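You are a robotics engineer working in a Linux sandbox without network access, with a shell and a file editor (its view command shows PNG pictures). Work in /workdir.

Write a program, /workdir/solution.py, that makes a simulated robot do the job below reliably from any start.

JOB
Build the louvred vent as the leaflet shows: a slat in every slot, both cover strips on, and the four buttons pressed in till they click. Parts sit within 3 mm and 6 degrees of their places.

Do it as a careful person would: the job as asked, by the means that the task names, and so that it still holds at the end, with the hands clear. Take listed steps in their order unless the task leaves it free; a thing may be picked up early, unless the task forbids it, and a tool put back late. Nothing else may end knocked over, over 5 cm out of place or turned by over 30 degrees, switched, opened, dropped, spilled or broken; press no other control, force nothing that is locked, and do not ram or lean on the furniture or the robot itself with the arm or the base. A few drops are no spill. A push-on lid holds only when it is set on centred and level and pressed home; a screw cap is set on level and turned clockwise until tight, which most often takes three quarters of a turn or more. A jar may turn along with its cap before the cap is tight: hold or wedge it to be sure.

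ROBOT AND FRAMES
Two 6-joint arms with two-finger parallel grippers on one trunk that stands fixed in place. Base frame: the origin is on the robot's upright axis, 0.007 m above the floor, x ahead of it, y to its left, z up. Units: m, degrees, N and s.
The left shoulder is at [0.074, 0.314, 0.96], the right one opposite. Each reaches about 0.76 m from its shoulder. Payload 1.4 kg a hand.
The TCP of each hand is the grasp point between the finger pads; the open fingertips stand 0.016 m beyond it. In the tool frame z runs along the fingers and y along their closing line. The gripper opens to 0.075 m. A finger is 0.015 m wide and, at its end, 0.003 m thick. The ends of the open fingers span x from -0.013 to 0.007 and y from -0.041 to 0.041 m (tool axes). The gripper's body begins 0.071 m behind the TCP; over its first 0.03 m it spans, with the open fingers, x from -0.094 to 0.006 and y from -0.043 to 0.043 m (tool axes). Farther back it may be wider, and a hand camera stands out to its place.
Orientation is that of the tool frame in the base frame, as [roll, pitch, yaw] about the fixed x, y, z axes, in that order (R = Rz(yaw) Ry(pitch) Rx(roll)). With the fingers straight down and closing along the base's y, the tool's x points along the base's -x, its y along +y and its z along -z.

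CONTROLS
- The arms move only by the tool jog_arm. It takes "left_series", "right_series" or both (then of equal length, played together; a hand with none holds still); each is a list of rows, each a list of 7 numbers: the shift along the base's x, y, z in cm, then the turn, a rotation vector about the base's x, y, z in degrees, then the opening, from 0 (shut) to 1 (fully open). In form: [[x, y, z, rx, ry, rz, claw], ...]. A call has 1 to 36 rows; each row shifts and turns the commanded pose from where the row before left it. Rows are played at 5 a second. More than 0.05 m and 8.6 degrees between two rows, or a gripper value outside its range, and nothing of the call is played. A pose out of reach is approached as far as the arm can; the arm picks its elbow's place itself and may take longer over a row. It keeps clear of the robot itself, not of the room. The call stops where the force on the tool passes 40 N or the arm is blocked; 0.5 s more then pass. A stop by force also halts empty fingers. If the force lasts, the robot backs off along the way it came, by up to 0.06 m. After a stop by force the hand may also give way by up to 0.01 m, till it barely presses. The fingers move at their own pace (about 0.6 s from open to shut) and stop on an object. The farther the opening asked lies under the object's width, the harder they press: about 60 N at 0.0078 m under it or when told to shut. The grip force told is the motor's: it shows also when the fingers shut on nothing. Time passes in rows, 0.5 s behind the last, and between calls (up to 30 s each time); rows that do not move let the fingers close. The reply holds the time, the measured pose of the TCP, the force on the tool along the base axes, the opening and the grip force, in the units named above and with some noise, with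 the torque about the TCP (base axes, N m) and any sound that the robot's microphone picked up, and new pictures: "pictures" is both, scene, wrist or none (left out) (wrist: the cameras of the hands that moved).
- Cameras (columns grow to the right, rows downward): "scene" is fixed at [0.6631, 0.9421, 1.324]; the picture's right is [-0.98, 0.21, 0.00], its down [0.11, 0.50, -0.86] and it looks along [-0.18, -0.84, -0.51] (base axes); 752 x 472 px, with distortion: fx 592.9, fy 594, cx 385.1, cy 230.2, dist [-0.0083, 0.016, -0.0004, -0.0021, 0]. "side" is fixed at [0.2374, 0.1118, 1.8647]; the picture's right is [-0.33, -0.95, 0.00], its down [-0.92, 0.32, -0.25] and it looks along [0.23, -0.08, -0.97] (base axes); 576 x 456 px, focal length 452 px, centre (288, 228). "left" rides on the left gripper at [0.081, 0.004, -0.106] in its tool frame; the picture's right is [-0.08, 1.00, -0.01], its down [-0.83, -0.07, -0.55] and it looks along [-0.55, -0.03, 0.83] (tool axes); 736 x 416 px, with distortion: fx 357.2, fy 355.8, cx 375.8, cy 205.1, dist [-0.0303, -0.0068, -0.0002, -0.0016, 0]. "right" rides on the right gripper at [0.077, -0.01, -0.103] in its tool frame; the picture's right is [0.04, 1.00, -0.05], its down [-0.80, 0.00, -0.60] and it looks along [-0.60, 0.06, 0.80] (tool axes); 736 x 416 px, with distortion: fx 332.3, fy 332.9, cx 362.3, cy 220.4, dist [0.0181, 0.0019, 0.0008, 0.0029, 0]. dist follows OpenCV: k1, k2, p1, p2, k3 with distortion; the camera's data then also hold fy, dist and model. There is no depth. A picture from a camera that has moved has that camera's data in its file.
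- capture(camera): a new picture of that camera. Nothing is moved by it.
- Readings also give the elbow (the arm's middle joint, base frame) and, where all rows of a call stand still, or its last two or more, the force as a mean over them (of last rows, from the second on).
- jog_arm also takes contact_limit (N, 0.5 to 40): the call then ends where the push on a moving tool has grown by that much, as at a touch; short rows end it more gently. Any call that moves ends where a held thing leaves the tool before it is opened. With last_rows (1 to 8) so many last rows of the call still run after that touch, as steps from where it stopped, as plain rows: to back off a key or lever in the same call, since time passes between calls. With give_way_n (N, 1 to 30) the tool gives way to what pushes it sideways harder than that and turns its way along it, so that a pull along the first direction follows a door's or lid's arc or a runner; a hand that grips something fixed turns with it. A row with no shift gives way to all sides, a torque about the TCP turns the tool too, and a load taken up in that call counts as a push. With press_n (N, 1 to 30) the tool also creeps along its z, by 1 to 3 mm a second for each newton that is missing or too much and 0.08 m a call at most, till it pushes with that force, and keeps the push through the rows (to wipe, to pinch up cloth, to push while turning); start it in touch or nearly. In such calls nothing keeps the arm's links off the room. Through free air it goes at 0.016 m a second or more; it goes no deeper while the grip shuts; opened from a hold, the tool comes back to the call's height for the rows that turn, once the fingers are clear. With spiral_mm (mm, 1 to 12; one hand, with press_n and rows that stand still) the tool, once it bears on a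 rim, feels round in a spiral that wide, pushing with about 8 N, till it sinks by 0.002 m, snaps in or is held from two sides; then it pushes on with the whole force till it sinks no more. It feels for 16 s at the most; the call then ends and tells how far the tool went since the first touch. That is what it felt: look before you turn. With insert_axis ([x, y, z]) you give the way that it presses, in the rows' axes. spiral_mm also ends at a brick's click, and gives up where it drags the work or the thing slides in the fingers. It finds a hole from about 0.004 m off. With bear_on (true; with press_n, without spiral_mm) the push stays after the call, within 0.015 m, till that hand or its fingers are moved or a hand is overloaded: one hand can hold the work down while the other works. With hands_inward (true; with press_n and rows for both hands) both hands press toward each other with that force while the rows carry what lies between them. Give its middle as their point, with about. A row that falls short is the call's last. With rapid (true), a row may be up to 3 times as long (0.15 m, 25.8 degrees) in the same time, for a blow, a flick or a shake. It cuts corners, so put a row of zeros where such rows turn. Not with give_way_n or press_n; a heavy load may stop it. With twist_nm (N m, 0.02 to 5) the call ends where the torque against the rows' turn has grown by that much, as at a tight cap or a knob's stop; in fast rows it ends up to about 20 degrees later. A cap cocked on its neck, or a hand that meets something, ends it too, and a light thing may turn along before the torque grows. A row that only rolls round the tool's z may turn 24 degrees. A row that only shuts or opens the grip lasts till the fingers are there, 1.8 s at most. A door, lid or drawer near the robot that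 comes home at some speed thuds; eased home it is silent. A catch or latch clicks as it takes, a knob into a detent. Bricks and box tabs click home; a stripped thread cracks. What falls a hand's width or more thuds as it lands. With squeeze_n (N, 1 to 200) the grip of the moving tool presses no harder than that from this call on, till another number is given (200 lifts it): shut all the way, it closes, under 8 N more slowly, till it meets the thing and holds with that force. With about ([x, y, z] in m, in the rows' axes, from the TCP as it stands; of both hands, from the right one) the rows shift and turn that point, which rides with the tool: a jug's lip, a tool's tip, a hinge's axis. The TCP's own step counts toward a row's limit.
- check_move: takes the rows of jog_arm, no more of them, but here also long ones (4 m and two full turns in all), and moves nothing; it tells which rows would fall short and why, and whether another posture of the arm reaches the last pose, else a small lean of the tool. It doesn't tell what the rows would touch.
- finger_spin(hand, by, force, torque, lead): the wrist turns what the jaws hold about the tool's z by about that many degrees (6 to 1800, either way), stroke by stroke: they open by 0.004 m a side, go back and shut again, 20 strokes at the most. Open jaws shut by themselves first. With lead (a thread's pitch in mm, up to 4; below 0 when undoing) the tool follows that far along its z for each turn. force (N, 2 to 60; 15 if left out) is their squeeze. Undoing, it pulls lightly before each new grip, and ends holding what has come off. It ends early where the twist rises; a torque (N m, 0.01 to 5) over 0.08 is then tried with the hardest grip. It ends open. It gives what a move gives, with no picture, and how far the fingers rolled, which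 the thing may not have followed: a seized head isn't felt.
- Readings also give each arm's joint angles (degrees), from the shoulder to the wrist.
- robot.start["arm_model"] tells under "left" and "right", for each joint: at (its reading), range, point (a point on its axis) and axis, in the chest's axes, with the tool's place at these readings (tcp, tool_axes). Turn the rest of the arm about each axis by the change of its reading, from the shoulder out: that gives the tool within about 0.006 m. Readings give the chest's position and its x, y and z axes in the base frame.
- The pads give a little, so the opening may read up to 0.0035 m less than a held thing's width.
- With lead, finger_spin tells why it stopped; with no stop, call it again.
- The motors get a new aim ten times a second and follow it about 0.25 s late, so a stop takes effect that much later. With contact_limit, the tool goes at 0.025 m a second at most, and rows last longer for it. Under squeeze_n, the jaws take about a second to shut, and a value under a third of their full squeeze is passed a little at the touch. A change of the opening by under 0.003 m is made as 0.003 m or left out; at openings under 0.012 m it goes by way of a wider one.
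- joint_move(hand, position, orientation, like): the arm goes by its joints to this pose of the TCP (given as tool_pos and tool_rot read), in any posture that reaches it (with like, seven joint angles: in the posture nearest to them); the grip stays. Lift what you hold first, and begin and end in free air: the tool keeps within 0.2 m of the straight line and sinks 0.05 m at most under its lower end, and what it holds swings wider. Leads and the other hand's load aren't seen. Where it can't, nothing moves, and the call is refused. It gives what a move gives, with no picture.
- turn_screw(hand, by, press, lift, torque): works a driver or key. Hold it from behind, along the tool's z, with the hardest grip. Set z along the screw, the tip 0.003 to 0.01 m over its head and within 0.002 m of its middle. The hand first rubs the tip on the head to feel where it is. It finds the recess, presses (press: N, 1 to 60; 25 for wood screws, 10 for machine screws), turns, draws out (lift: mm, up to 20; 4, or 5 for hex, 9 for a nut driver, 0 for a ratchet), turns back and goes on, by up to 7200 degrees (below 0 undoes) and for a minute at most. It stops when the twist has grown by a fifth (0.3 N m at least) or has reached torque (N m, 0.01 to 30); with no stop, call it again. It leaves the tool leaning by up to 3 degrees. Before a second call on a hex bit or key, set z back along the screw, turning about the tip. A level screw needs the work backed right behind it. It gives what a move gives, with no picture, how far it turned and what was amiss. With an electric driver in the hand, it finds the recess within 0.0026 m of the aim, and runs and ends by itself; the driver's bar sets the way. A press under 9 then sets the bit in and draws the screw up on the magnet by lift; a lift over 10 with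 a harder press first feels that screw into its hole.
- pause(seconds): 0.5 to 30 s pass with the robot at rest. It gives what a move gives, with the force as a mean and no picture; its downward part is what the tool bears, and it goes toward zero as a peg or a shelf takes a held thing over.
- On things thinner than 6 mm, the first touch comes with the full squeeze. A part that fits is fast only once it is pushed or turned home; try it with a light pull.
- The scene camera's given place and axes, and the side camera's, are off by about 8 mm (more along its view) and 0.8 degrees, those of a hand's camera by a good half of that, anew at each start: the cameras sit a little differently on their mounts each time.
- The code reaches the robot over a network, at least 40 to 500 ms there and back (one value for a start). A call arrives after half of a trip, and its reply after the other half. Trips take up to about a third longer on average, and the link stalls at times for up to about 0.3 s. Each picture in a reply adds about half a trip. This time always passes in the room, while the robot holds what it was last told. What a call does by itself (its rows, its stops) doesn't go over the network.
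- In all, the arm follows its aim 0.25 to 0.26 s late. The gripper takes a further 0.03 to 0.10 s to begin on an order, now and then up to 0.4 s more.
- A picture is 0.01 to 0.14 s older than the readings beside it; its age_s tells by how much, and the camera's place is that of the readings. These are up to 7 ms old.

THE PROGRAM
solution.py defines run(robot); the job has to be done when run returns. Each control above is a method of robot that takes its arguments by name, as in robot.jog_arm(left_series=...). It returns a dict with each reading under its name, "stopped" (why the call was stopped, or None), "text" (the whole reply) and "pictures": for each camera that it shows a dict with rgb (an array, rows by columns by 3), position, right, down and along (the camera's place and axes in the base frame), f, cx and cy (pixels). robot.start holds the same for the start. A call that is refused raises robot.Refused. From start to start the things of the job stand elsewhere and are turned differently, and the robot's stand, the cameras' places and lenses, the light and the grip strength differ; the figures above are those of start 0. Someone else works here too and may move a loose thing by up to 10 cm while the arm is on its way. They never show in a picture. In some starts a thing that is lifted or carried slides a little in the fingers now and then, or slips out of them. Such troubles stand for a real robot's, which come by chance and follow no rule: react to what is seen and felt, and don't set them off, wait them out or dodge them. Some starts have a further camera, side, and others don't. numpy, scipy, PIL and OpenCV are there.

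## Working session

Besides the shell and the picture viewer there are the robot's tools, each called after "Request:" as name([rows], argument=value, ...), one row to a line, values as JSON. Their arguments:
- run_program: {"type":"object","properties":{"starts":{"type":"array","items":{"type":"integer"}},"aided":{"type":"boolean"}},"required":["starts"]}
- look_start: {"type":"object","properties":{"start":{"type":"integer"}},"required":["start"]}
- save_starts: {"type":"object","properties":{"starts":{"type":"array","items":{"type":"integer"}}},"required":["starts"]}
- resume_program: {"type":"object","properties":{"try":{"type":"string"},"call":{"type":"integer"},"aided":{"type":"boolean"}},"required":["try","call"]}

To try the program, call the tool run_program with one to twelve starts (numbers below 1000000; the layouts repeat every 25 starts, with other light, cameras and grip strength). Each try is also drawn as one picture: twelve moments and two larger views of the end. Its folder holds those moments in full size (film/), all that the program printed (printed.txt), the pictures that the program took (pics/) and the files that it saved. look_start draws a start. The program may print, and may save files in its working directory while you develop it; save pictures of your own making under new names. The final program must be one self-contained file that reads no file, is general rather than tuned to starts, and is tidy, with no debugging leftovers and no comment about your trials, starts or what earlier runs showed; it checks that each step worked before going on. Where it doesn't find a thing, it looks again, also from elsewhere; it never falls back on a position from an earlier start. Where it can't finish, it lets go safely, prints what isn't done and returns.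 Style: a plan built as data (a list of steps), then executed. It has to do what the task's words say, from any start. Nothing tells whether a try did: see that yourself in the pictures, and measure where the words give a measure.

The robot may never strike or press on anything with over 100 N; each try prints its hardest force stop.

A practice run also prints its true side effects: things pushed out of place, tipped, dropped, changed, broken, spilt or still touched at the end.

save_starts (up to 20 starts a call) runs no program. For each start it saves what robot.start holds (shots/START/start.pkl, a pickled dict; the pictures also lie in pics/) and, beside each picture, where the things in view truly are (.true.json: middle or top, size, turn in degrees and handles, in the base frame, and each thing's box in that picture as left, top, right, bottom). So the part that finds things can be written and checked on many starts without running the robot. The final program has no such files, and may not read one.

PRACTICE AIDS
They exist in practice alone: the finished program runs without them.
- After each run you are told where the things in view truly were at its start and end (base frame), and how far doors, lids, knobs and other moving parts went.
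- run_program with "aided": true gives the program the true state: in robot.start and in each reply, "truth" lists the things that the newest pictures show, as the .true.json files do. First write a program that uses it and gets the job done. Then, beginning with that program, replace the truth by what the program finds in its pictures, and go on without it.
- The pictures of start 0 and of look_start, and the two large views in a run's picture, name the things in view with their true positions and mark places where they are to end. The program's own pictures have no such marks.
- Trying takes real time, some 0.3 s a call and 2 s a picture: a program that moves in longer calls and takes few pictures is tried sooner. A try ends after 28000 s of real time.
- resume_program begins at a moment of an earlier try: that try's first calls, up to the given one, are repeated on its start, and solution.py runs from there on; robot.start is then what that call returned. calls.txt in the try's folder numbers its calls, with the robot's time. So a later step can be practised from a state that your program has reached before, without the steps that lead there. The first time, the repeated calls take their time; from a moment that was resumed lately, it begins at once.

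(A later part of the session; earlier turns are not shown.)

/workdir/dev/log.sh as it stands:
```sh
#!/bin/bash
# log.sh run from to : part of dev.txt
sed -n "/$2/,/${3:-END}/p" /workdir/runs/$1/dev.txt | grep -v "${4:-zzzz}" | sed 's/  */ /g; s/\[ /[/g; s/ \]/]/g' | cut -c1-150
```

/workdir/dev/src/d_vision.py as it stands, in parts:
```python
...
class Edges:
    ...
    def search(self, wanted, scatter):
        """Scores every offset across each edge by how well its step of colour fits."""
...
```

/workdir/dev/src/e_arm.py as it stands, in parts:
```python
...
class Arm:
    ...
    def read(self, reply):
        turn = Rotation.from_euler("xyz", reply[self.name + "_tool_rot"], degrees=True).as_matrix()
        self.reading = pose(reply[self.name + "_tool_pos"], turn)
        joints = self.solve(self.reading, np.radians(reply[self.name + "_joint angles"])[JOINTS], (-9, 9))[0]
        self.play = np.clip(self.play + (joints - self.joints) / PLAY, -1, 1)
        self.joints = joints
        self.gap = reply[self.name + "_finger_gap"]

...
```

Request:
run_program(starts=[9,10,11,12,13,14,15,16], aided=true)

```text
start 9: the program ran to its end; ended at 895 s after 418 calls; force stops 0; side effects: none; picture: runs/022_start9/film.png
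truly, at the start (base frame, m): louvre slat middle [0.526, 0.328, 0.78], turned 95.0 degrees; louvre slat middle [0.53, 0.296, 0.78], turned 95.0 degrees; louvre slat middle [0.533, 0.264, 0.78], turned 95.0 degrees; louvre slat middle [0.536, 0.232, 0.78], turned 95.0 degrees; louvre slat middle [0.539, 0.2, 0.78], turned 95.0 degrees; louvre slat middle [0.542, 0.168, 0.78], turned 95.0 degrees; louvre slat middle [0.545, 0.137, 0.78], turned 95.0 degrees; cover strip middle [0.552, -0.258, 0.766], turned -176.0 degrees; cover strip middle [0.58, -0.331, 0.766], turned -162.0 degrees; beech button middle [0.511, -0.403, 0.772], turned -7.0 degrees; beech button middle [0.56, -0.398, 0.772], turned -158.0 degrees; beech button middle [0.61, -0.394, 0.772], turned -13.0 degrees; beech button middle [0.66, -0.389, 0.772], turned -142.0 degrees
truly, at the end (base frame, m): louvre slat middle [0.552, 0.051, 0.775], turned -84.0 degrees; louvre slat middle [0.556, 0.019, 0.775], turned -84.0 degrees; louvre slat middle [0.559, -0.013, 0.775], turned -84.0 degrees; louvre slat middle [0.561, -0.045, 0.775], turned -84.0 degrees; louvre slat middle [0.565, -0.077, 0.775], turned -84.0 degrees; louvre slat middle [0.568, -0.109, 0.775], turned -84.0 degrees; louvre slat middle [0.571, -0.14, 0.775], turned -84.0 degrees; cover strip middle [0.643, -0.037, 0.8], turned -85.0 degrees; cover strip middle [0.48, -0.053, 0.8], turned -85.0 degrees; beech button middle [0.469, 0.065, 0.801], turned 50.0 degrees; beech button middle [0.491, -0.17, 0.801], turned -130.0 degrees; beech button middle [0.655, -0.154, 0.801], turned 8.0 degrees; beech button middle [0.632, 0.081, 0.801], turned -79.0 degrees
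LEFT []

start 10: the program ran to its end; ended at 963 s after 391 calls; force stops 0; side effects: none; picture: runs/022_start10/film.png
truly, at the start (base frame, m): louvre slat middle [0.563, 0.245, 0.773], turned 89.0 degrees; louvre slat middle [0.562, 0.213, 0.773], turned 89.0 degrees; louvre slat middle [0.561, 0.181, 0.773], turned 89.0 degrees; louvre slat middle [0.56, 0.149, 0.773], turned 89.0 degrees; louvre slat middle [0.559, 0.117, 0.773], turned 89.0 degrees; louvre slat middle [0.559, 0.085, 0.773], turned 89.0 degrees; louvre slat middle [0.558, 0.053, 0.773], turned 89.0 degrees; cover strip middle [0.541, -0.323, 0.759], turned 170.0 degrees; cover strip middle [0.55, -0.399, 0.759], turned 175.0 degrees; beech button middle [0.459, -0.479, 0.765], turned 86.0 degrees; beech button middle [0.509, -0.48, 0.765], turned -12.0 degrees; beech button middle [0.559, -0.481, 0.765], turned 64.0 degrees; beech button middle [0.609, -0.483, 0.765], turned 35.0 degrees; louvre frame middle [0.553, -0.129, 0.771], turned -91.0 degrees; louvre jig board middle [0.543, -0.129, 0.747], turned -91.0 degrees
truly, at the end (base frame, m): louvre slat middle [0.556, -0.033, 0.768], turned -91.0 degrees; louvre slat middle [0.555, -0.065, 0.768], turned -91.0 degrees; louvre slat middle [0.554, -0.097, 0.768], turned -91.0 degrees; louvre slat middle [0.554, -0.129, 0.768], turned -91.0 degrees; louvre slat middle [0.553, -0.161, 0.768], turned -91.0 degrees; louvre slat middle [0.552, -0.193, 0.768], turned -91.0 degrees; louvre slat middle [0.551, -0.225, 0.768], turned -91.0 degrees; cover strip middle [0.636, -0.132, 0.793], turned -92.0 degrees; cover strip middle [0.471, -0.127, 0.793], turned -92.0 degrees; beech button middle [0.474, -0.009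, 0.795], turned 145.0 degrees; beech button middle [0.468, -0.245, 0.795], turned 18.0 degrees; beech button middle [0.632, -0.249, 0.795], turned 85.0 degrees; beech button middle [0.638, -0.013, 0.795], turned 82.0 degrees; louvre frame middle [0.553, -0.129, 0.771], turned -91.0 degrees; louvre jig board middle [0.543, -0.129, 0.747], turned -91.0 degrees
LEFT []

start 11: the program ran to its end; ended at 972 s after 442 calls; force stops 0; side effects: none; picture: runs/022_start11/film.png
truly, at the start (base frame, m): louvre slat middle [0.544, 0.342, 0.773], turned 96.0 degrees; louvre slat middle [0.548, 0.31, 0.773], turned 96.0 degrees; louvre slat middle [0.551, 0.278, 0.773], turned 96.0 degrees; louvre slat middle [0.554, 0.246, 0.773], turned 96.0 degrees; louvre slat middle [0.557, 0.214, 0.773], turned 96.0 degrees; louvre slat middle [0.56, 0.182, 0.773], turned 96.0 degrees; louvre slat middle [0.563, 0.151, 0.773], turned 96.0 degrees; cover strip middle [0.573, -0.238, 0.759], turned -178.0 degrees; cover strip middle [0.588, -0.29, 0.759], turned 4.0 degrees; beech button middle [0.531, -0.389, 0.766], turned -141.0 degrees; beech button middle [0.581, -0.384, 0.766], turned 176.0 degrees; beech button middle [0.631, -0.379, 0.766], turned 16.0 degrees; beech button middle [0.68, -0.374, 0.766], turned -74.0 degrees
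truly, at the end (base frame, m): louvre slat middle [0.572, 0.065, 0.769], turned -84.0 degrees; louvre slat middle [0.575, 0.033, 0.769], turned -84.0 degrees; louvre slat middle [0.578, 0.001, 0.769], turned -84.0 degrees; louvre slat middle [0.581, -0.031, 0.769], turned -84.0 degrees; louvre slat middle [0.584, -0.063, 0.769], turned -84.0 degrees; louvre slat middle [0.587, -0.095, 0.769], turned -84.0 degrees; louvre slat middle [0.591, -0.126, 0.769], turned -84.0 degrees; cover strip middle [0.663, -0.023, 0.794], turned -84.0 degrees; cover strip middle [0.499, -0.039, 0.794], turned 96.0 degrees; beech button middle [0.488, 0.079, 0.795], turned -87.0 degrees; beech button middle [0.511, -0.156, 0.795], turned -154.0 degrees; beech button middle [0.674, -0.14, 0.795], turned 39.0 degrees; beech button middle [0.651, 0.095, 0.795], turned -18.0 degrees
LEFT []

start 12: the program ran to its end; ended at 936 s after 404 calls; force stops 0; side effects: none; picture: runs/022_start12/film.png
truly, at the start (base frame, m): louvre slat middle [0.558, 0.41, 0.777], turned 93.0 degrees; louvre slat middle [0.56, 0.378, 0.777], turned 93.0 degrees; louvre slat middle [0.562, 0.346, 0.777], turned 93.0 degrees; louvre slat middle [0.563, 0.314, 0.777], turned 93.0 degrees; louvre slat middle [0.565, 0.282, 0.777], turned 93.0 degrees; louvre slat middle [0.567, 0.25, 0.777], turned 93.0 degrees; louvre slat middle [0.569, 0.218, 0.777], turned 93.0 degrees; cover strip middle [0.567, -0.167, 0.763], turned 2.0 degrees; cover strip middle [0.575, -0.229, 0.763], turned -176.0 degrees; beech button middle [0.512, -0.32, 0.77], turned -163.0 degrees; beech button middle [0.562, -0.317, 0.77], turned 42.0 degrees; beech button middle [0.612, -0.315, 0.77],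 turned 24.0 degrees; beech button middle [0.662, -0.312, 0.77], turned 159.0 degrees
truly, at the end (base frame, m): louvre slat middle [0.574, 0.132, 0.773], turned -87.0 degrees; louvre slat middle [0.575, 0.1, 0.773], turned -87.0 degrees; louvre slat middle [0.577, 0.068, 0.773], turned -87.0 degrees; louvre slat middle [0.578, 0.036, 0.773], turned -87.0 degrees; louvre slat middle [0.58, 0.004, 0.773], turned -87.0 degrees; louvre slat middle [0.582, -0.028, 0.773], turned -87.0 degrees; louvre slat middle [0.584, -0.06, 0.773], turned -87.0 degrees; cover strip middle [0.661, 0.041, 0.798], turned 93.0 degrees; cover strip middle [0.497, 0.032, 0.798], turned -87.0 degrees; beech button middle [0.49, 0.15, 0.799], turned -115.0 degrees; beech button middle [0.503, -0.086, 0.799], turned 70.0 degrees; beech button middle [0.667, -0.077, 0.799], turned 48.0 degrees; beech button middle [0.654, 0.158, 0.799], turned -147.0 degrees
LEFT []

start 13: the program ran to its end; ended at 1029 s after 437 calls; force stops 0; side effects: none; picture: runs/022_start13/film.png
truly, at the start (base frame, m): louvre slat middle [0.565, 0.386, 0.782], turned 88.0 degrees; louvre slat middle [0.564, 0.354, 0.782], turned 88.0 degrees; louvre slat middle [0.563, 0.322, 0.782], turned -92.0 degrees; louvre slat middle [0.561, 0.29, 0.782], turned 88.0 degrees; louvre slat middle [0.56, 0.258, 0.782], turned 88.0 degrees; louvre slat middle [0.558, 0.226, 0.782], turned 88.0 degrees; louvre slat middle [0.557, 0.194, 0.782], turned 88.0 degrees; cover strip middle [0.547, -0.181, 0.768], turned -171.0 degrees; cover strip middle [0.524, -0.264, 0.768], turned 180.0 degrees; beech button middle [0.449, -0.336, 0.774], turned -56.0 degrees; beech button middle [0.499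, -0.338, 0.774], turned 29.0 degrees; beech button middle [0.549, -0.34, 0.774], turned 121.0 degrees; beech button middle [0.599, -0.342, 0.774], turned -160.0 degrees
truly, at the end (base frame, m): louvre slat middle [0.553, 0.108, 0.777], turned -92.0 degrees; louvre slat middle [0.552, 0.076, 0.777], turned -92.0 degrees; louvre slat middle [0.551, 0.044, 0.777], turned 88.0 degrees; louvre slat middle [0.549, 0.012, 0.777], turned -92.0 degrees; louvre slat middle [0.548, -0.02, 0.777], turned -92.0 degrees; louvre slat middle [0.546, -0.052, 0.777], turned -92.0 degrees; louvre slat middle [0.545, -0.084, 0.777], turned -92.0 degrees; cover strip middle [0.631, 0.009, 0.802], turned -93.0 degrees; cover strip middle [0.468, 0.016, 0.802], turned -93.0 degrees; beech button middle [0.472, 0.134, 0.803], turned -8.0 degrees; beech button middle [0.462, -0.102, 0.803], turned 60.0 degrees; beech button middle [0.626, -0.109, 0.803], turned 144.0 degrees; beech button middle [0.636, 0.127, 0.803], turned -97.0 degrees
LEFT []

start 14: the program ran to its end; ended at 1033 s after 500 calls; force stops 0; side effects: none; picture: runs/022_start14/film.png
truly, at the start (base frame, m): louvre slat middle [0.562, 0.331, 0.78], turned 88.0 degrees; louvre slat middle [0.561, 0.299, 0.78], turned 88.0 degrees; louvre slat middle [0.56, 0.267, 0.78], turned 88.0 degrees; louvre slat middle [0.559, 0.235, 0.78], turned 88.0 degrees; louvre slat middle [0.558, 0.203, 0.78], turned 88.0 degrees; louvre slat middle [0.557, 0.171, 0.78], turned 88.0 degrees; louvre slat middle [0.556, 0.139, 0.78], turned 88.0 degrees; cover strip middle [0.541, -0.232, 0.766], turned 165.0 degrees; cover strip middle [0.521, -0.325, 0.766], turned 7.0 degrees; beech button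 middle [0.452, -0.391, 0.773], turned -7.0 degrees; beech button middle [0.502, -0.393, 0.773], turned -136.0 degrees; beech button middle [0.552, -0.395, 0.773], turned 32.0 degrees; beech button middle [0.602, -0.397, 0.773], turned -135.0 degrees
truly, at the end (base frame, m): louvre slat middle [0.552, 0.053, 0.775], turned -92.0 degrees; louvre slat middle [0.552, 0.021, 0.775], turned -92.0 degrees; louvre slat middle [0.55, -0.011, 0.775], turned -92.0 degrees; louvre slat middle [0.549, -0.043, 0.775], turned -92.0 degrees; louvre slat middle [0.548, -0.075, 0.775], turned -92.0 degrees; louvre slat middle [0.547, -0.107, 0.775], turned -92.0 degrees; louvre slat middle [0.546, -0.139, 0.775], turned -92.0 degrees; cover strip middle [0.631, -0.045, 0.8], turned -92.0 degrees; cover strip middle [0.467, -0.04, 0.8], turned 88.0 degrees; beech button middle [0.471, 0.078, 0.802], turned 51.0 degrees; beech button middle [0.463, -0.158, 0.802], turned -105.0 degrees; beech button middle [0.627, -0.164, 0.802], turned 57.0 degrees; beech button middle [0.635, 0.072, 0.802], turned -76.0 degrees
slat 2: a slat slipped out of the left hand
LEFT []

start 15: the program ran to its end; ended at 894 s after 418 calls; force stops 0; side effects: none; picture: runs/022_start15/film.png
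truly, at the start (base frame, m): louvre slat middle [0.572, 0.312, 0.781], turned 89.0 degrees; louvre slat middle [0.572, 0.28, 0.781], turned 89.0 degrees; louvre slat middle [0.571, 0.248, 0.781], turned 89.0 degrees; louvre slat middle [0.571, 0.216, 0.781], turned 89.0 degrees; louvre slat middle [0.571, 0.184, 0.781], turned 89.0 degrees; louvre slat middle [0.57, 0.152, 0.781], turned 89.0 degrees; louvre slat middle [0.57, 0.12, 0.781], turned 89.0 degrees; cover strip middle [0.538, -0.26, 0.767], turned -170.0 degrees; cover strip middle [0.55, -0.353, 0.767], turned -176.0 degrees; beech button middle [0.48, -0.413, 0.774], turned 24.0 degrees; beech button middle [0.53, -0.413, 0.774], turned 126.0 degrees; beech button middle [0.58, -0.414, 0.774], turned 121.0 degrees; beech button middle [0.63, -0.414, 0.774], turned 157.0 degrees
truly, at the end (base frame, m): louvre slat middle [0.569, 0.034, 0.777], turned -90.0 degrees; louvre slat middle [0.568, 0.002, 0.777], turned -90.0 degrees; louvre slat middle [0.569, -0.03, 0.777], turned -90.0 degrees; louvre slat middle [0.569, -0.062, 0.777], turned -90.0 degrees; louvre slat middle [0.568, -0.094, 0.777], turned -90.0 degrees; louvre slat middle [0.568, -0.126, 0.777], turned -90.0 degrees; louvre slat middle [0.568, -0.158, 0.777], turned -90.0 degrees; cover strip middle [0.65, -0.063, 0.802], turned -91.0 degrees; cover strip middle [0.486, -0.062, 0.802], turned -90.0 degrees; beech button middle [0.487, 0.057, 0.803], turned 76.0 degrees; beech button middle [0.485, -0.179, 0.803], turned 157.0 degrees; beech button middle [0.649, -0.181, 0.803], turned 147.0 degrees; beech button middle [0.651, 0.055, 0.803], turned -145.0 degrees
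LEFT []

start 16: the program ran to its end; ended at 764 s after 344 calls; force stops 0; side effects: none; picture: runs/022_start16/film.png
truly, at the start (base frame, m): louvre slat middle [0.563, 0.336, 0.773], turned 88.0 degrees; louvre slat middle [0.562, 0.304, 0.773], turned 88.0 degrees; louvre slat middle [0.561, 0.272, 0.773], turned 88.0 degrees; louvre slat middle [0.56, 0.24, 0.773], turned 88.0 degrees; louvre slat middle [0.559, 0.208, 0.773], turned -92.0 degrees; louvre slat middle [0.558, 0.176, 0.773], turned 88.0 degrees; louvre slat middle [0.557, 0.144, 0.773], turned 88.0 degrees; cover strip middle [0.537, -0.228, 0.759], turned -170.0 degrees; cover strip middle [0.521, -0.298, 0.759], turned -177.0 degrees; beech button middle [0.456, -0.387, 0.765], turned 51.0 degrees; beech button middle [0.506, -0.388, 0.765], turned -13.0 degrees; beech button middle [0.556, -0.39, 0.765], turned -160.0 degrees; beech button middle [0.606, -0.391, 0.765], turned 167.0 degrees
truly, at the end (base frame, m): louvre slat middle [0.556, 0.084, 0.776], turned -94.0 degrees; louvre slat middle [0.554, 0.052, 0.775], turned -94.0 degrees; louvre slat middle [0.552, 0.021, 0.774], turned -94.0 degrees; louvre slat middle [0.55, -0.011, 0.773], turned -94.0 degrees; louvre slat middle [0.548, -0.043, 0.772], turned 86.0 degrees; louvre slat middle [0.546, -0.075, 0.771], turned -94.0 degrees; louvre slat middle [0.544, -0.107, 0.77], turned -94.0 degrees; cover strip middle [0.632, -0.017, 0.797], turned -94.0 degrees; cover strip middle [0.468, -0.007, 0.797], turned -94.0 degrees; beech button middle [0.456, -0.387, 0.765], turned 51.0 degrees; beech button middle [0.506, -0.388, 0.765], turned -13.0 degrees; beech button middle [0.556, -0.39, 0.765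], turned -160.0 degrees; beech button middle [0.475, 0.111, 0.803], turned 126.0 degrees
button 1: the left hand was held up
button 1: the left hand was held up
button 1: the left hand was held up
button 1: the left hand was held up
button 1: the left hand was held up
button 1: the left hand was held up
button 1: the left hand was held up
clear the hands: the left hand was held up
clear the hands: a button slipped out of the left hand
LEFT ['button 1', 'button 2', 'button 3', 'button 4']
```

```bash
cd /workdir; dev/log.sh 022_start16 "STEP 10 " "ck 14" | cut -c1-135
```

```text
[272 587s] STEP 10 cover strip 2 ck 11
[274 595s] look 55 right 1643 0.81 [0.4 -0.39 0.21 0.15 0.01 0.08]
[274 595s] strip [(181, 0.86)] moved [0.09 -0.01 -0.01 0.01 -0. 0.14] sd [0.53 0.13 0.45]
[275 598s] lead r take err [-1.5 0.8 -1.9 0.1 0.5 0.1] gap 42.8
[276 599s] lead r settle err [-1.5 0.2 -2.2 0. 0.4 -0.1] gap 42.8
[277 600s] lead r settle err [2.8 0.4 2. 0. -0.5 0.1] gap 42.8
[278 602s] lead r settle err [-3.8 -0.4 -2. -0.2 0.8 -0.2] gap 42.8
[279 604s] lead r settle err [3.2 0.4 1.3 0. -0.5 0.2] gap 42.8
[280 606s] grip right None 28.8
[286 622s] look 56 left 1080 0.77 [-0.15 -0.14 -0.2 0.05 0.01 0.05]
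[286 622s] look 56 right 1424 0.76 [-0.25 -0.29 -0.42 -0.03 0.02 0.04]
[286 622s] strip [(173, 0.76), (152, 0.81)] moved [-0.06 -0.48 -0.25 0.06 -0.04 0.05] sd [0.15 0.25 0.17]
[286 622s] pins [-1. -1.3 20.4 -1. -1.3 19.6] tilt 7.7
[287 626s] lead r lay_strip err [-3. -1.6 -4. -0.3 0.7 -0.2] gap 28.8
[288 627s] lead r settle err [0.3 -0. -1.8 -0.1 0. 0.2] gap 28.8
[289 634s] lead r lay_strip err [0.3 0.2 -0.8 -0.3 -0.1 0.1] gap 28.8
[291 634s] look 57 left 1003 0.76 [-0.18 -0.2 -0.11 0.04 0.01 0.05]
[291 634s] look 57 right 1426 0.77 [-0.08 -0.26 -0.41 0.05 0.03 -0.03]
[291 634s] strip [(133, 0.72), (155, 0.78)] moved [0.33 -0.07 0.49 0.46 -0.06 -0.11] sd [0.14 0.35 0.2]
[291 634s] pins [0.6 0. 2.1 0.5 0. 2.3] tilt 8.2
[292 637s] lead r lay_strip err [0.1 0. 0.3 -0. 0. -0.] gap 28.8
[296 640s] look 58 left 1114 0.76 [0.02 -0.17 -0.12 0.04 0.01 0.04]
[296 640s] look 58 right 1596 0.75 [-0.55 -0.55 -0.37 -0.08 0.13 -0.03]
[296 640s] strip [(197, 0.71), (172, 0.75)] moved [0.31 -0.18 0.16 0.14 -0.39 0.07] sd [0.15 0.29 0.24]
[296 640s] pins [0.4 -0.2 0. 0.3 -0.2 0.3] tilt 0.4
[296 640s] STEP 11 button 1 ck 12
[298 649s] look 59 right 479 0.82 [-0.22 -0.04 -0.5 0.13 0.01 0.02]
[298 649s] button [(33, 0.83)] moved [-0.29 -0.04 -0.21 0.02 -0.26 0.] sd [0.33 0.21 0.31]
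[299 652s] lead r take err [-0.8 0.2 -1.1 0.1 0.2 0.1] gap 29.8
[300 653s] grip right None 14.4
[306 669s] look 60 left 695 0.73 [-0.15 -0.17 -0.09 0. -0.05 0.]
[306 669s] look 60 right 1334 0.72 [-0.58 0.1 -0.67 0.03 -0.07 -0.09]
[306 669s] button [(9, 0.62), (33, 0.72)] moved [-0.27 0. -0.45 0.08 -0.5 -0.01] sd [0.57 0.61 0.5]
[307 676s] lead r set_button err [-0.7 -2. -2.1 -0.4 0.4 0.] gap 14.4
[308 677s] lead r settle err [0.4 0.9 -0.2 0. -0. -0.] gap 14.4
[309 681s] lead r set_button err [-0.1 -0.3 -6.7 -0.2 0.1 -0.1] gap 14.4
[310 682s] jog_arm ['heard: snap']
[310 682s] lead r push_down err [0.3 0.2 0.7 -0.1 -0.1 0.2] gap 14.4
[311 683s] lead r push_down err [0. 0.1 1.1 0.1 -0.1 -0.1] gap 14.4
[316 688s] look 61 left 727 0.74 [-0.07 -0.15 0.09 0.02 -0.03 0.]
[316 688s] look 61 right 1245 0.74 [-0.07 -0.48 -0.64 -0.09 0.03 -0.1]
[316 688s] button [(21, 0.74), (26, 0.81)] moved [0.12 -0.06 1.15 0. 0. 0.] sd [0.22 0.23 0.37]
[319 699s] look 62 left 1429 0.78 [-0.43 -0.31 -0.16 -0.02 -0.06 -0.04]
[319 699s] button [(33, 0.85)] moved [-0.17 -0.01 -0.13 0.05 -0.24 0.02] sd [0.32 0.24 0.29]
[320 703s] lead l take err [-1.2 0.3 -1.9 0.2 0.5 0.] gap 30.0
[321 704s] lead l settle err [-1.3 0.3 -2.5 0.1 0.3 -0.1] gap 30.0
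[322 705s] lead l settle err [-0.3 -0.3 -0.4 -0.1 0.2 0.2] gap 30.0
[323 706s] grip left None 14.4
[326 713s] TROUBLE Setback('the left hand was held up')
[326 713s] STEP 11 button 1 ck 13
[328 718s] TROUBLE Setback('the left hand was held up')
[328 718s] STEP 11 button 1 ck 14
```

```bash
cd /workdir && python3 - <<'E'
import re,glob
for f in sorted(glob.glob('runs/02[12]_start*/dev.txt')):
    t=open(f).read()
    if 'STEP 11' not in t: continue
    t=t[t.index('STEP 11'):];out=[]
    for l in t.split('\n'):
        if 'STEP' in l: out.append('|')
        elif 'heard' in l: out.append('SNAP' if 'snap' in l else l[-20:])
        elif 'push_down' in l: out.append(re.findall(r'err \[(.*?)\]',l)[0].split()[2])
        elif 'press_on' in l: out.append('P')
        elif 'button [' in l and out and out[-1] not in '|' and not out[-1].startswith('z='): out.append('z='+re.findall(r'moved \[(.*?)\]',l)[0].split()[2])
    print(f[5:-8],' '.join(out)[:260])
E
```

```text
021_start0 | 0.4 0.5 z=2.41 0.4 -0.7 -2.2 SNAP -4. 0.8 z=0.89 | -0.4 -2.9 -5.5 SNAP -9.1 -0.7 z=0.99 | SNAP -1.4 0.6 z=1.25 | 0.3 SNAP -1.7 0.3 z=1.19 |
021_start2 | -0.6 -3.2 -6. SNAP -8.4 0.1 z=0.93 | -1. -2.1 -3.4 SNAP -6.7 -0.1 z=0.8 | -0.2 -0.6 -1.8 -2.5 0.9 z=2.03 P -0.8 -2.6 -4.4 -5.4 SNAP -6.9 2. z=1.1 | SNAP -0. 1.2 z=1.24 |
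021_start4 | 1. 1. z=2.44 0.1 -1.9 -3.3 SNAP -5.9 0.3 z=1.18 | -0.1 -1.4 SNAP -3.3 -0.5 z=0.99 | 0.6 -0.8 -1.8 SNAP -4. 0.1 z=0.92 | 1.3 SNAP -0.3 0.1 z=1.34 |
021_start6 | 0.5 0. z=2.34 SNAP -1.1 -0.2 z=1.12 | 0.4 SNAP -2.4 0.1 z=1.15 | -0.4 -2.3 SNAP -4.8 -1.1 z=0.83 | SNAP -0.4 -0.1 z=1.23 |
021_start7 | 0.9 1. z=2.35 -0.4 -2. -4. SNAP -6.7 -0.8 z=1. | 0.1 SNAP -2.5 0.9 z=1.02 | 0.5 -0.7 SNAP -3.2 -0.1 z=1.03 | 0.6 0.2 SNAP -1.6 0.2 z=1.11 |
021_start8 | | | | | | | |
022_start10 | -0.4 -2.3 -4.5 SNAP -6.9 -0.3 z=0.94 | -0.3 -1.5 -2. SNAP -5.2 0.3 z=1.27 | SNAP -0.9 -0.8 z=1.14 | SNAP -0.7 -0.3 z=1.21 |
022_start11 | 1.1 1.3 z=2.36 -0.2 -1.7 -3.4 -4.8 1. z=2.18 P -1.8 -3.6 -6.5 SNAP -8.4 2.6 z=1.01 | 0.1 -1.6 -3.3 -5.1 1. z=2.38 P -0.9 -2.6 -5.6 SNAP -7.2 1.8 z=1. | -0.3 -1.4 SNAP -3.4 -0.5 z=0.95 | SNAP -1. -0.2 z=1.29 |
022_start12 | 0.4 0.2 z=2.28 0.5 -1. SNAP -3.1 0.2 z=1.26 | -0.6 SNAP -3.7 -0.6 z=1.2 | -0.6 -2.5 -4.3 SNAP -6.6 -0.8 z=1.07 | 0.2 -0.9 SNAP -2.7 -0.1 z=1.19 |
022_start13 | 0.1 0.4 z=2.34 -0. -1.2 -2. SNAP -4.5 0.1 z=1.15 | SNAP -1.3 1. z=0.99 | -1.7 -3.6 -5.2 SNAP -8.3 -1.4 z=0.98 | -0.5 -1.8 -2.8 -3.4 0.6 z=2.35 P -1.5 -2.9 -4.2 SNAP -6. 1.4 z=1.2 |
022_start14 | -0.2 -0.2 z=2.34 0.2 -1.5 SNAP -3.3 0.1 z=0.94 | -0.3 -1.5 -3.3 SNAP -5.1 -0.5 z=1.2 | 0.1 -1.3 -2. SNAP -3.8 -0.4 z=0.94 | 0.7 -0.4 SNAP -1.4 0.8 z=1.2 |
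022_start15 | 1. 1.2 z=2.23 -0.4 -2.4 SNAP -4.8 -0.5 z=1.02 | SNAP -0.9 -0.1 z=1.13 | SNAP -1.2 -0.6 z=0.89 | 0.7 0. SNAP -1.5 -0.2 z=1.29 |
022_start16 | SNAP 0.7 1.1 z=1.15 | | | | | | | | |
022_start9 | 1.2 1.6 z=2.35 -0.3 -1.9 SNAP -5.2 0.4 z=1.04 | -0.9 -3.3 SNAP -5.9 -0.4 z=1.02 | -0. -1.7 -3.8 SNAP -5.5 0. z=1.04 | SNAP -0. 0.6 z=1.18 |
```

```bash
cd /workdir && cat > dev/stat.py <<'E'
# python3 dev/stat.py 'glob' : near-miss summary per run
import re,glob,sys,numpy as np
for f in sorted(glob.glob('/workdir/runs/'+sys.argv[1]+'/dev.txt'),key=lambda f:(f.split('_start')[0],int(re.findall(r'start(\d+)',f)[0]))):
    t=open(f).read();notes=[]
    for blk in t.split('STEP ')[1:]:
        name=' '.join(blk.split('\n')[0].split()[1:-2]);n=None
        sights=[]
        for l in blk.split('\n'):
            m=re.search(r'look (\d+) (\w+) (\d+) ([\d.]+)',l)
            if m:
                n=m[1]
                if float(m[4])<.56: notes.append(f'{name}: view {n}{m[2][0]} {m[3]} {m[4]}')
            m=re.search(r'(slat|strip|button) (\[\(.*\)\]) moved \[(.*?)\]',l)
            if m:
                s=np.array(eval(m[2]));sh=s[:,0]@s[:,1]/max(1,s[:,0].sum());mv=np.array(m[3].split(),float);sights.append(n)
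                if sh<.62 or np.abs(mv[:3]).max()>3.5 or np.abs(mv[3:]).max()>3: notes.append(f'{name}: look {n} share {sh:.2f}/{s[:,0].sum():.0f} moved {mv.round().astype(int).tolist()}')
            if 'TROUBLE' in l or 'REFUSED' in l or 'out of reach' in l or 'heard' in l and 'snap' not in l or 'CHAOS' in l: notes.append(name+': '+l[:130])
        usual={'slat':5,'cover':4,'button':3}.get(name.split()[0],0)*(2 if name=='button 1' else 1)
        if len(sights)>usual: notes.append(f'{name}: {len(sights)} sights')
    print(f.split('/')[3],re.findall(r'LEFT.*',t),'; '.join(notes))
E
python3 dev/stat.py '022_*' | cut -c1-900; dev/log.sh 022_start14 "STEP 3 " "ck 6" "lead" | head -24
```

```text
022_start9 ['LEFT []'] 
022_start10 ['LEFT []'] 
022_start11 ['LEFT []'] slat 3: 6 sights; button 1: 7 sights; button 2: 4 sights
022_start12 ['LEFT []'] button 2: look 66 share 0.58/46 moved [0, 0, 1, 0, 0, 0]
022_start13 ['LEFT []'] button 3: 4 sights; button 4: 4 sights
022_start14 ['LEFT []'] slat 2: [75 158s] TROUBLE Setback('a slat slipped out of the left hand'); slat 6: look 46 share 0.75/238 moved [0, -1, 15, 1, -2, -1]; cover strip 1: 6 sights
022_start15 ['LEFT []'] slat 2: look 21 share 0.83/136 moved [0, -1, 0, -3, 0, 0]; slat 3: look 26 share 0.82/135 moved [0, -1, -1, -3, 0, 0]; slat 4: look 31 share 0.83/135 moved [0, -1, -1, -3, 0, 0]; slat 6: look 41 share 0.81/136 moved [0, -1, 0, -3, 0, 0]; button 2: look 66 share 0.58/47 moved [-1, 0, 0, 0, 0, 0]
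022_start16 ["LEFT ['button 1', 'button 2', 'button 3', 'button 4']"] cover strip 1: look 52 share 0.79/302 moved [2, -3, 5, 0, -1, 0]; button 1: [326 713s] TROUBLE Setback('the left hand was held up'); button 1: [328 718s] TROUBLE Setback('the left hand was held up'); button 1: [330 723s] TROUBLE Setback('the left hand was held up'); button 1: [332 728s] TROUBLE Setback('the left hand was held up'); button 1: [334 733s] TROUBLE Setback('the left hand was held up'); button 1: [336 738s] TROUBLE Setback('the left hand was held up'); button 1: [338 744s] TROUBLE Setback('the left hand was held up'); clear the hands: [340 753s] TROUBLE Setback('the left hand was held up'); clear the hands: [342 757s] TROUBLE Setback('a button slipped out of the left hand')
[68 143s] STEP 3 slat 2 ck 4
[70 149s] look 21 left 1698 0.75 [0.08 0.23 -0.14 0.05 -0.02 -0.]
[70 149s] slat [(109, 0.84)] moved [-0.22 0.02 0.07 0.17 -0.1 -0.01] sd [0.98 0.27 1.02]
[73 155s] grip left None 6.1
[74 157s] jog_arm ['stopped in row 8 (left hand): the held thing left the tool; the commanded pose is now the measured one']
[75 158s] TROUBLE Setback('a slat slipped out of the left hand')
[75 158s] STEP 3 slat 2 ck 5
[79 166s] look 22 left 1602 0.78 [-0.14 0.02 -0.1 0.08 0.01 -0.01]
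[79 166s] TRUTH slat [-7. 214. 27.] yaw 88.0 tilt 0 off 33
[81 169s] look 23 left 1848 0.77 [0.08 0.06 -0.05 0.13 -0.08 -0.02]
[83 174s] look 24 left 1285 0.77 [-0.13 0.29 0.1 -0.01 -0.04 -0.01]
[83 174s] recognise slat 3 views to 24 True [-7. 214. 27.] [-0. 0. -0.]
[85 183s] look 25 left 1740 0.73 [0.16 0.07 0.02 0.02 0.04 -0.]
[85 183s] slat [(110, 0.84)] moved [-0.39 -0.01 0.09 0.13 -0.13 0.01] sd [0.97 0.27 1.03]
[88 189s] grip left None 6.1
[93 203s] look 26 left 915 0.72 [0.21 0.23 0.23 0.02 0.07 -0.09]
[93 203s] look 26 right 853 0.74 [-0.24 0.3 0.34 0. -0.06 0.08]
[93 203s] slat [(83, 0.75), (134, 0.79)] moved [0.99 -0.21 -0.43 -0.54 -0.03 -0.37] sd [0.55 0.37 0.26]
[98 214s] grip right None 6.1
[104 227s] look 27 left 707 0.77 [0.2 -0.01 -0.21 -0.02 -0.03 0.08]
[104 227s] look 27 right 1813 0.76 [-0.46 0.38 -0.13 -0.08 -0.05 0.05]
[104 227s] slat [(110, 0.74), (135, 0.82)] moved [-0.92 0.36 -0.26 0.52 0.2 0.17] sd [0.26 0.23 0.22]
[113 244s] look 28 left 644 0.75 [0.09 -0.05 -0.22 -0.01 -0.06 0.06]
[113 244s] look 28 right 1567 0.72 [-0.24 0.27 0.02 -0.03 -0.07 -0.05]
```

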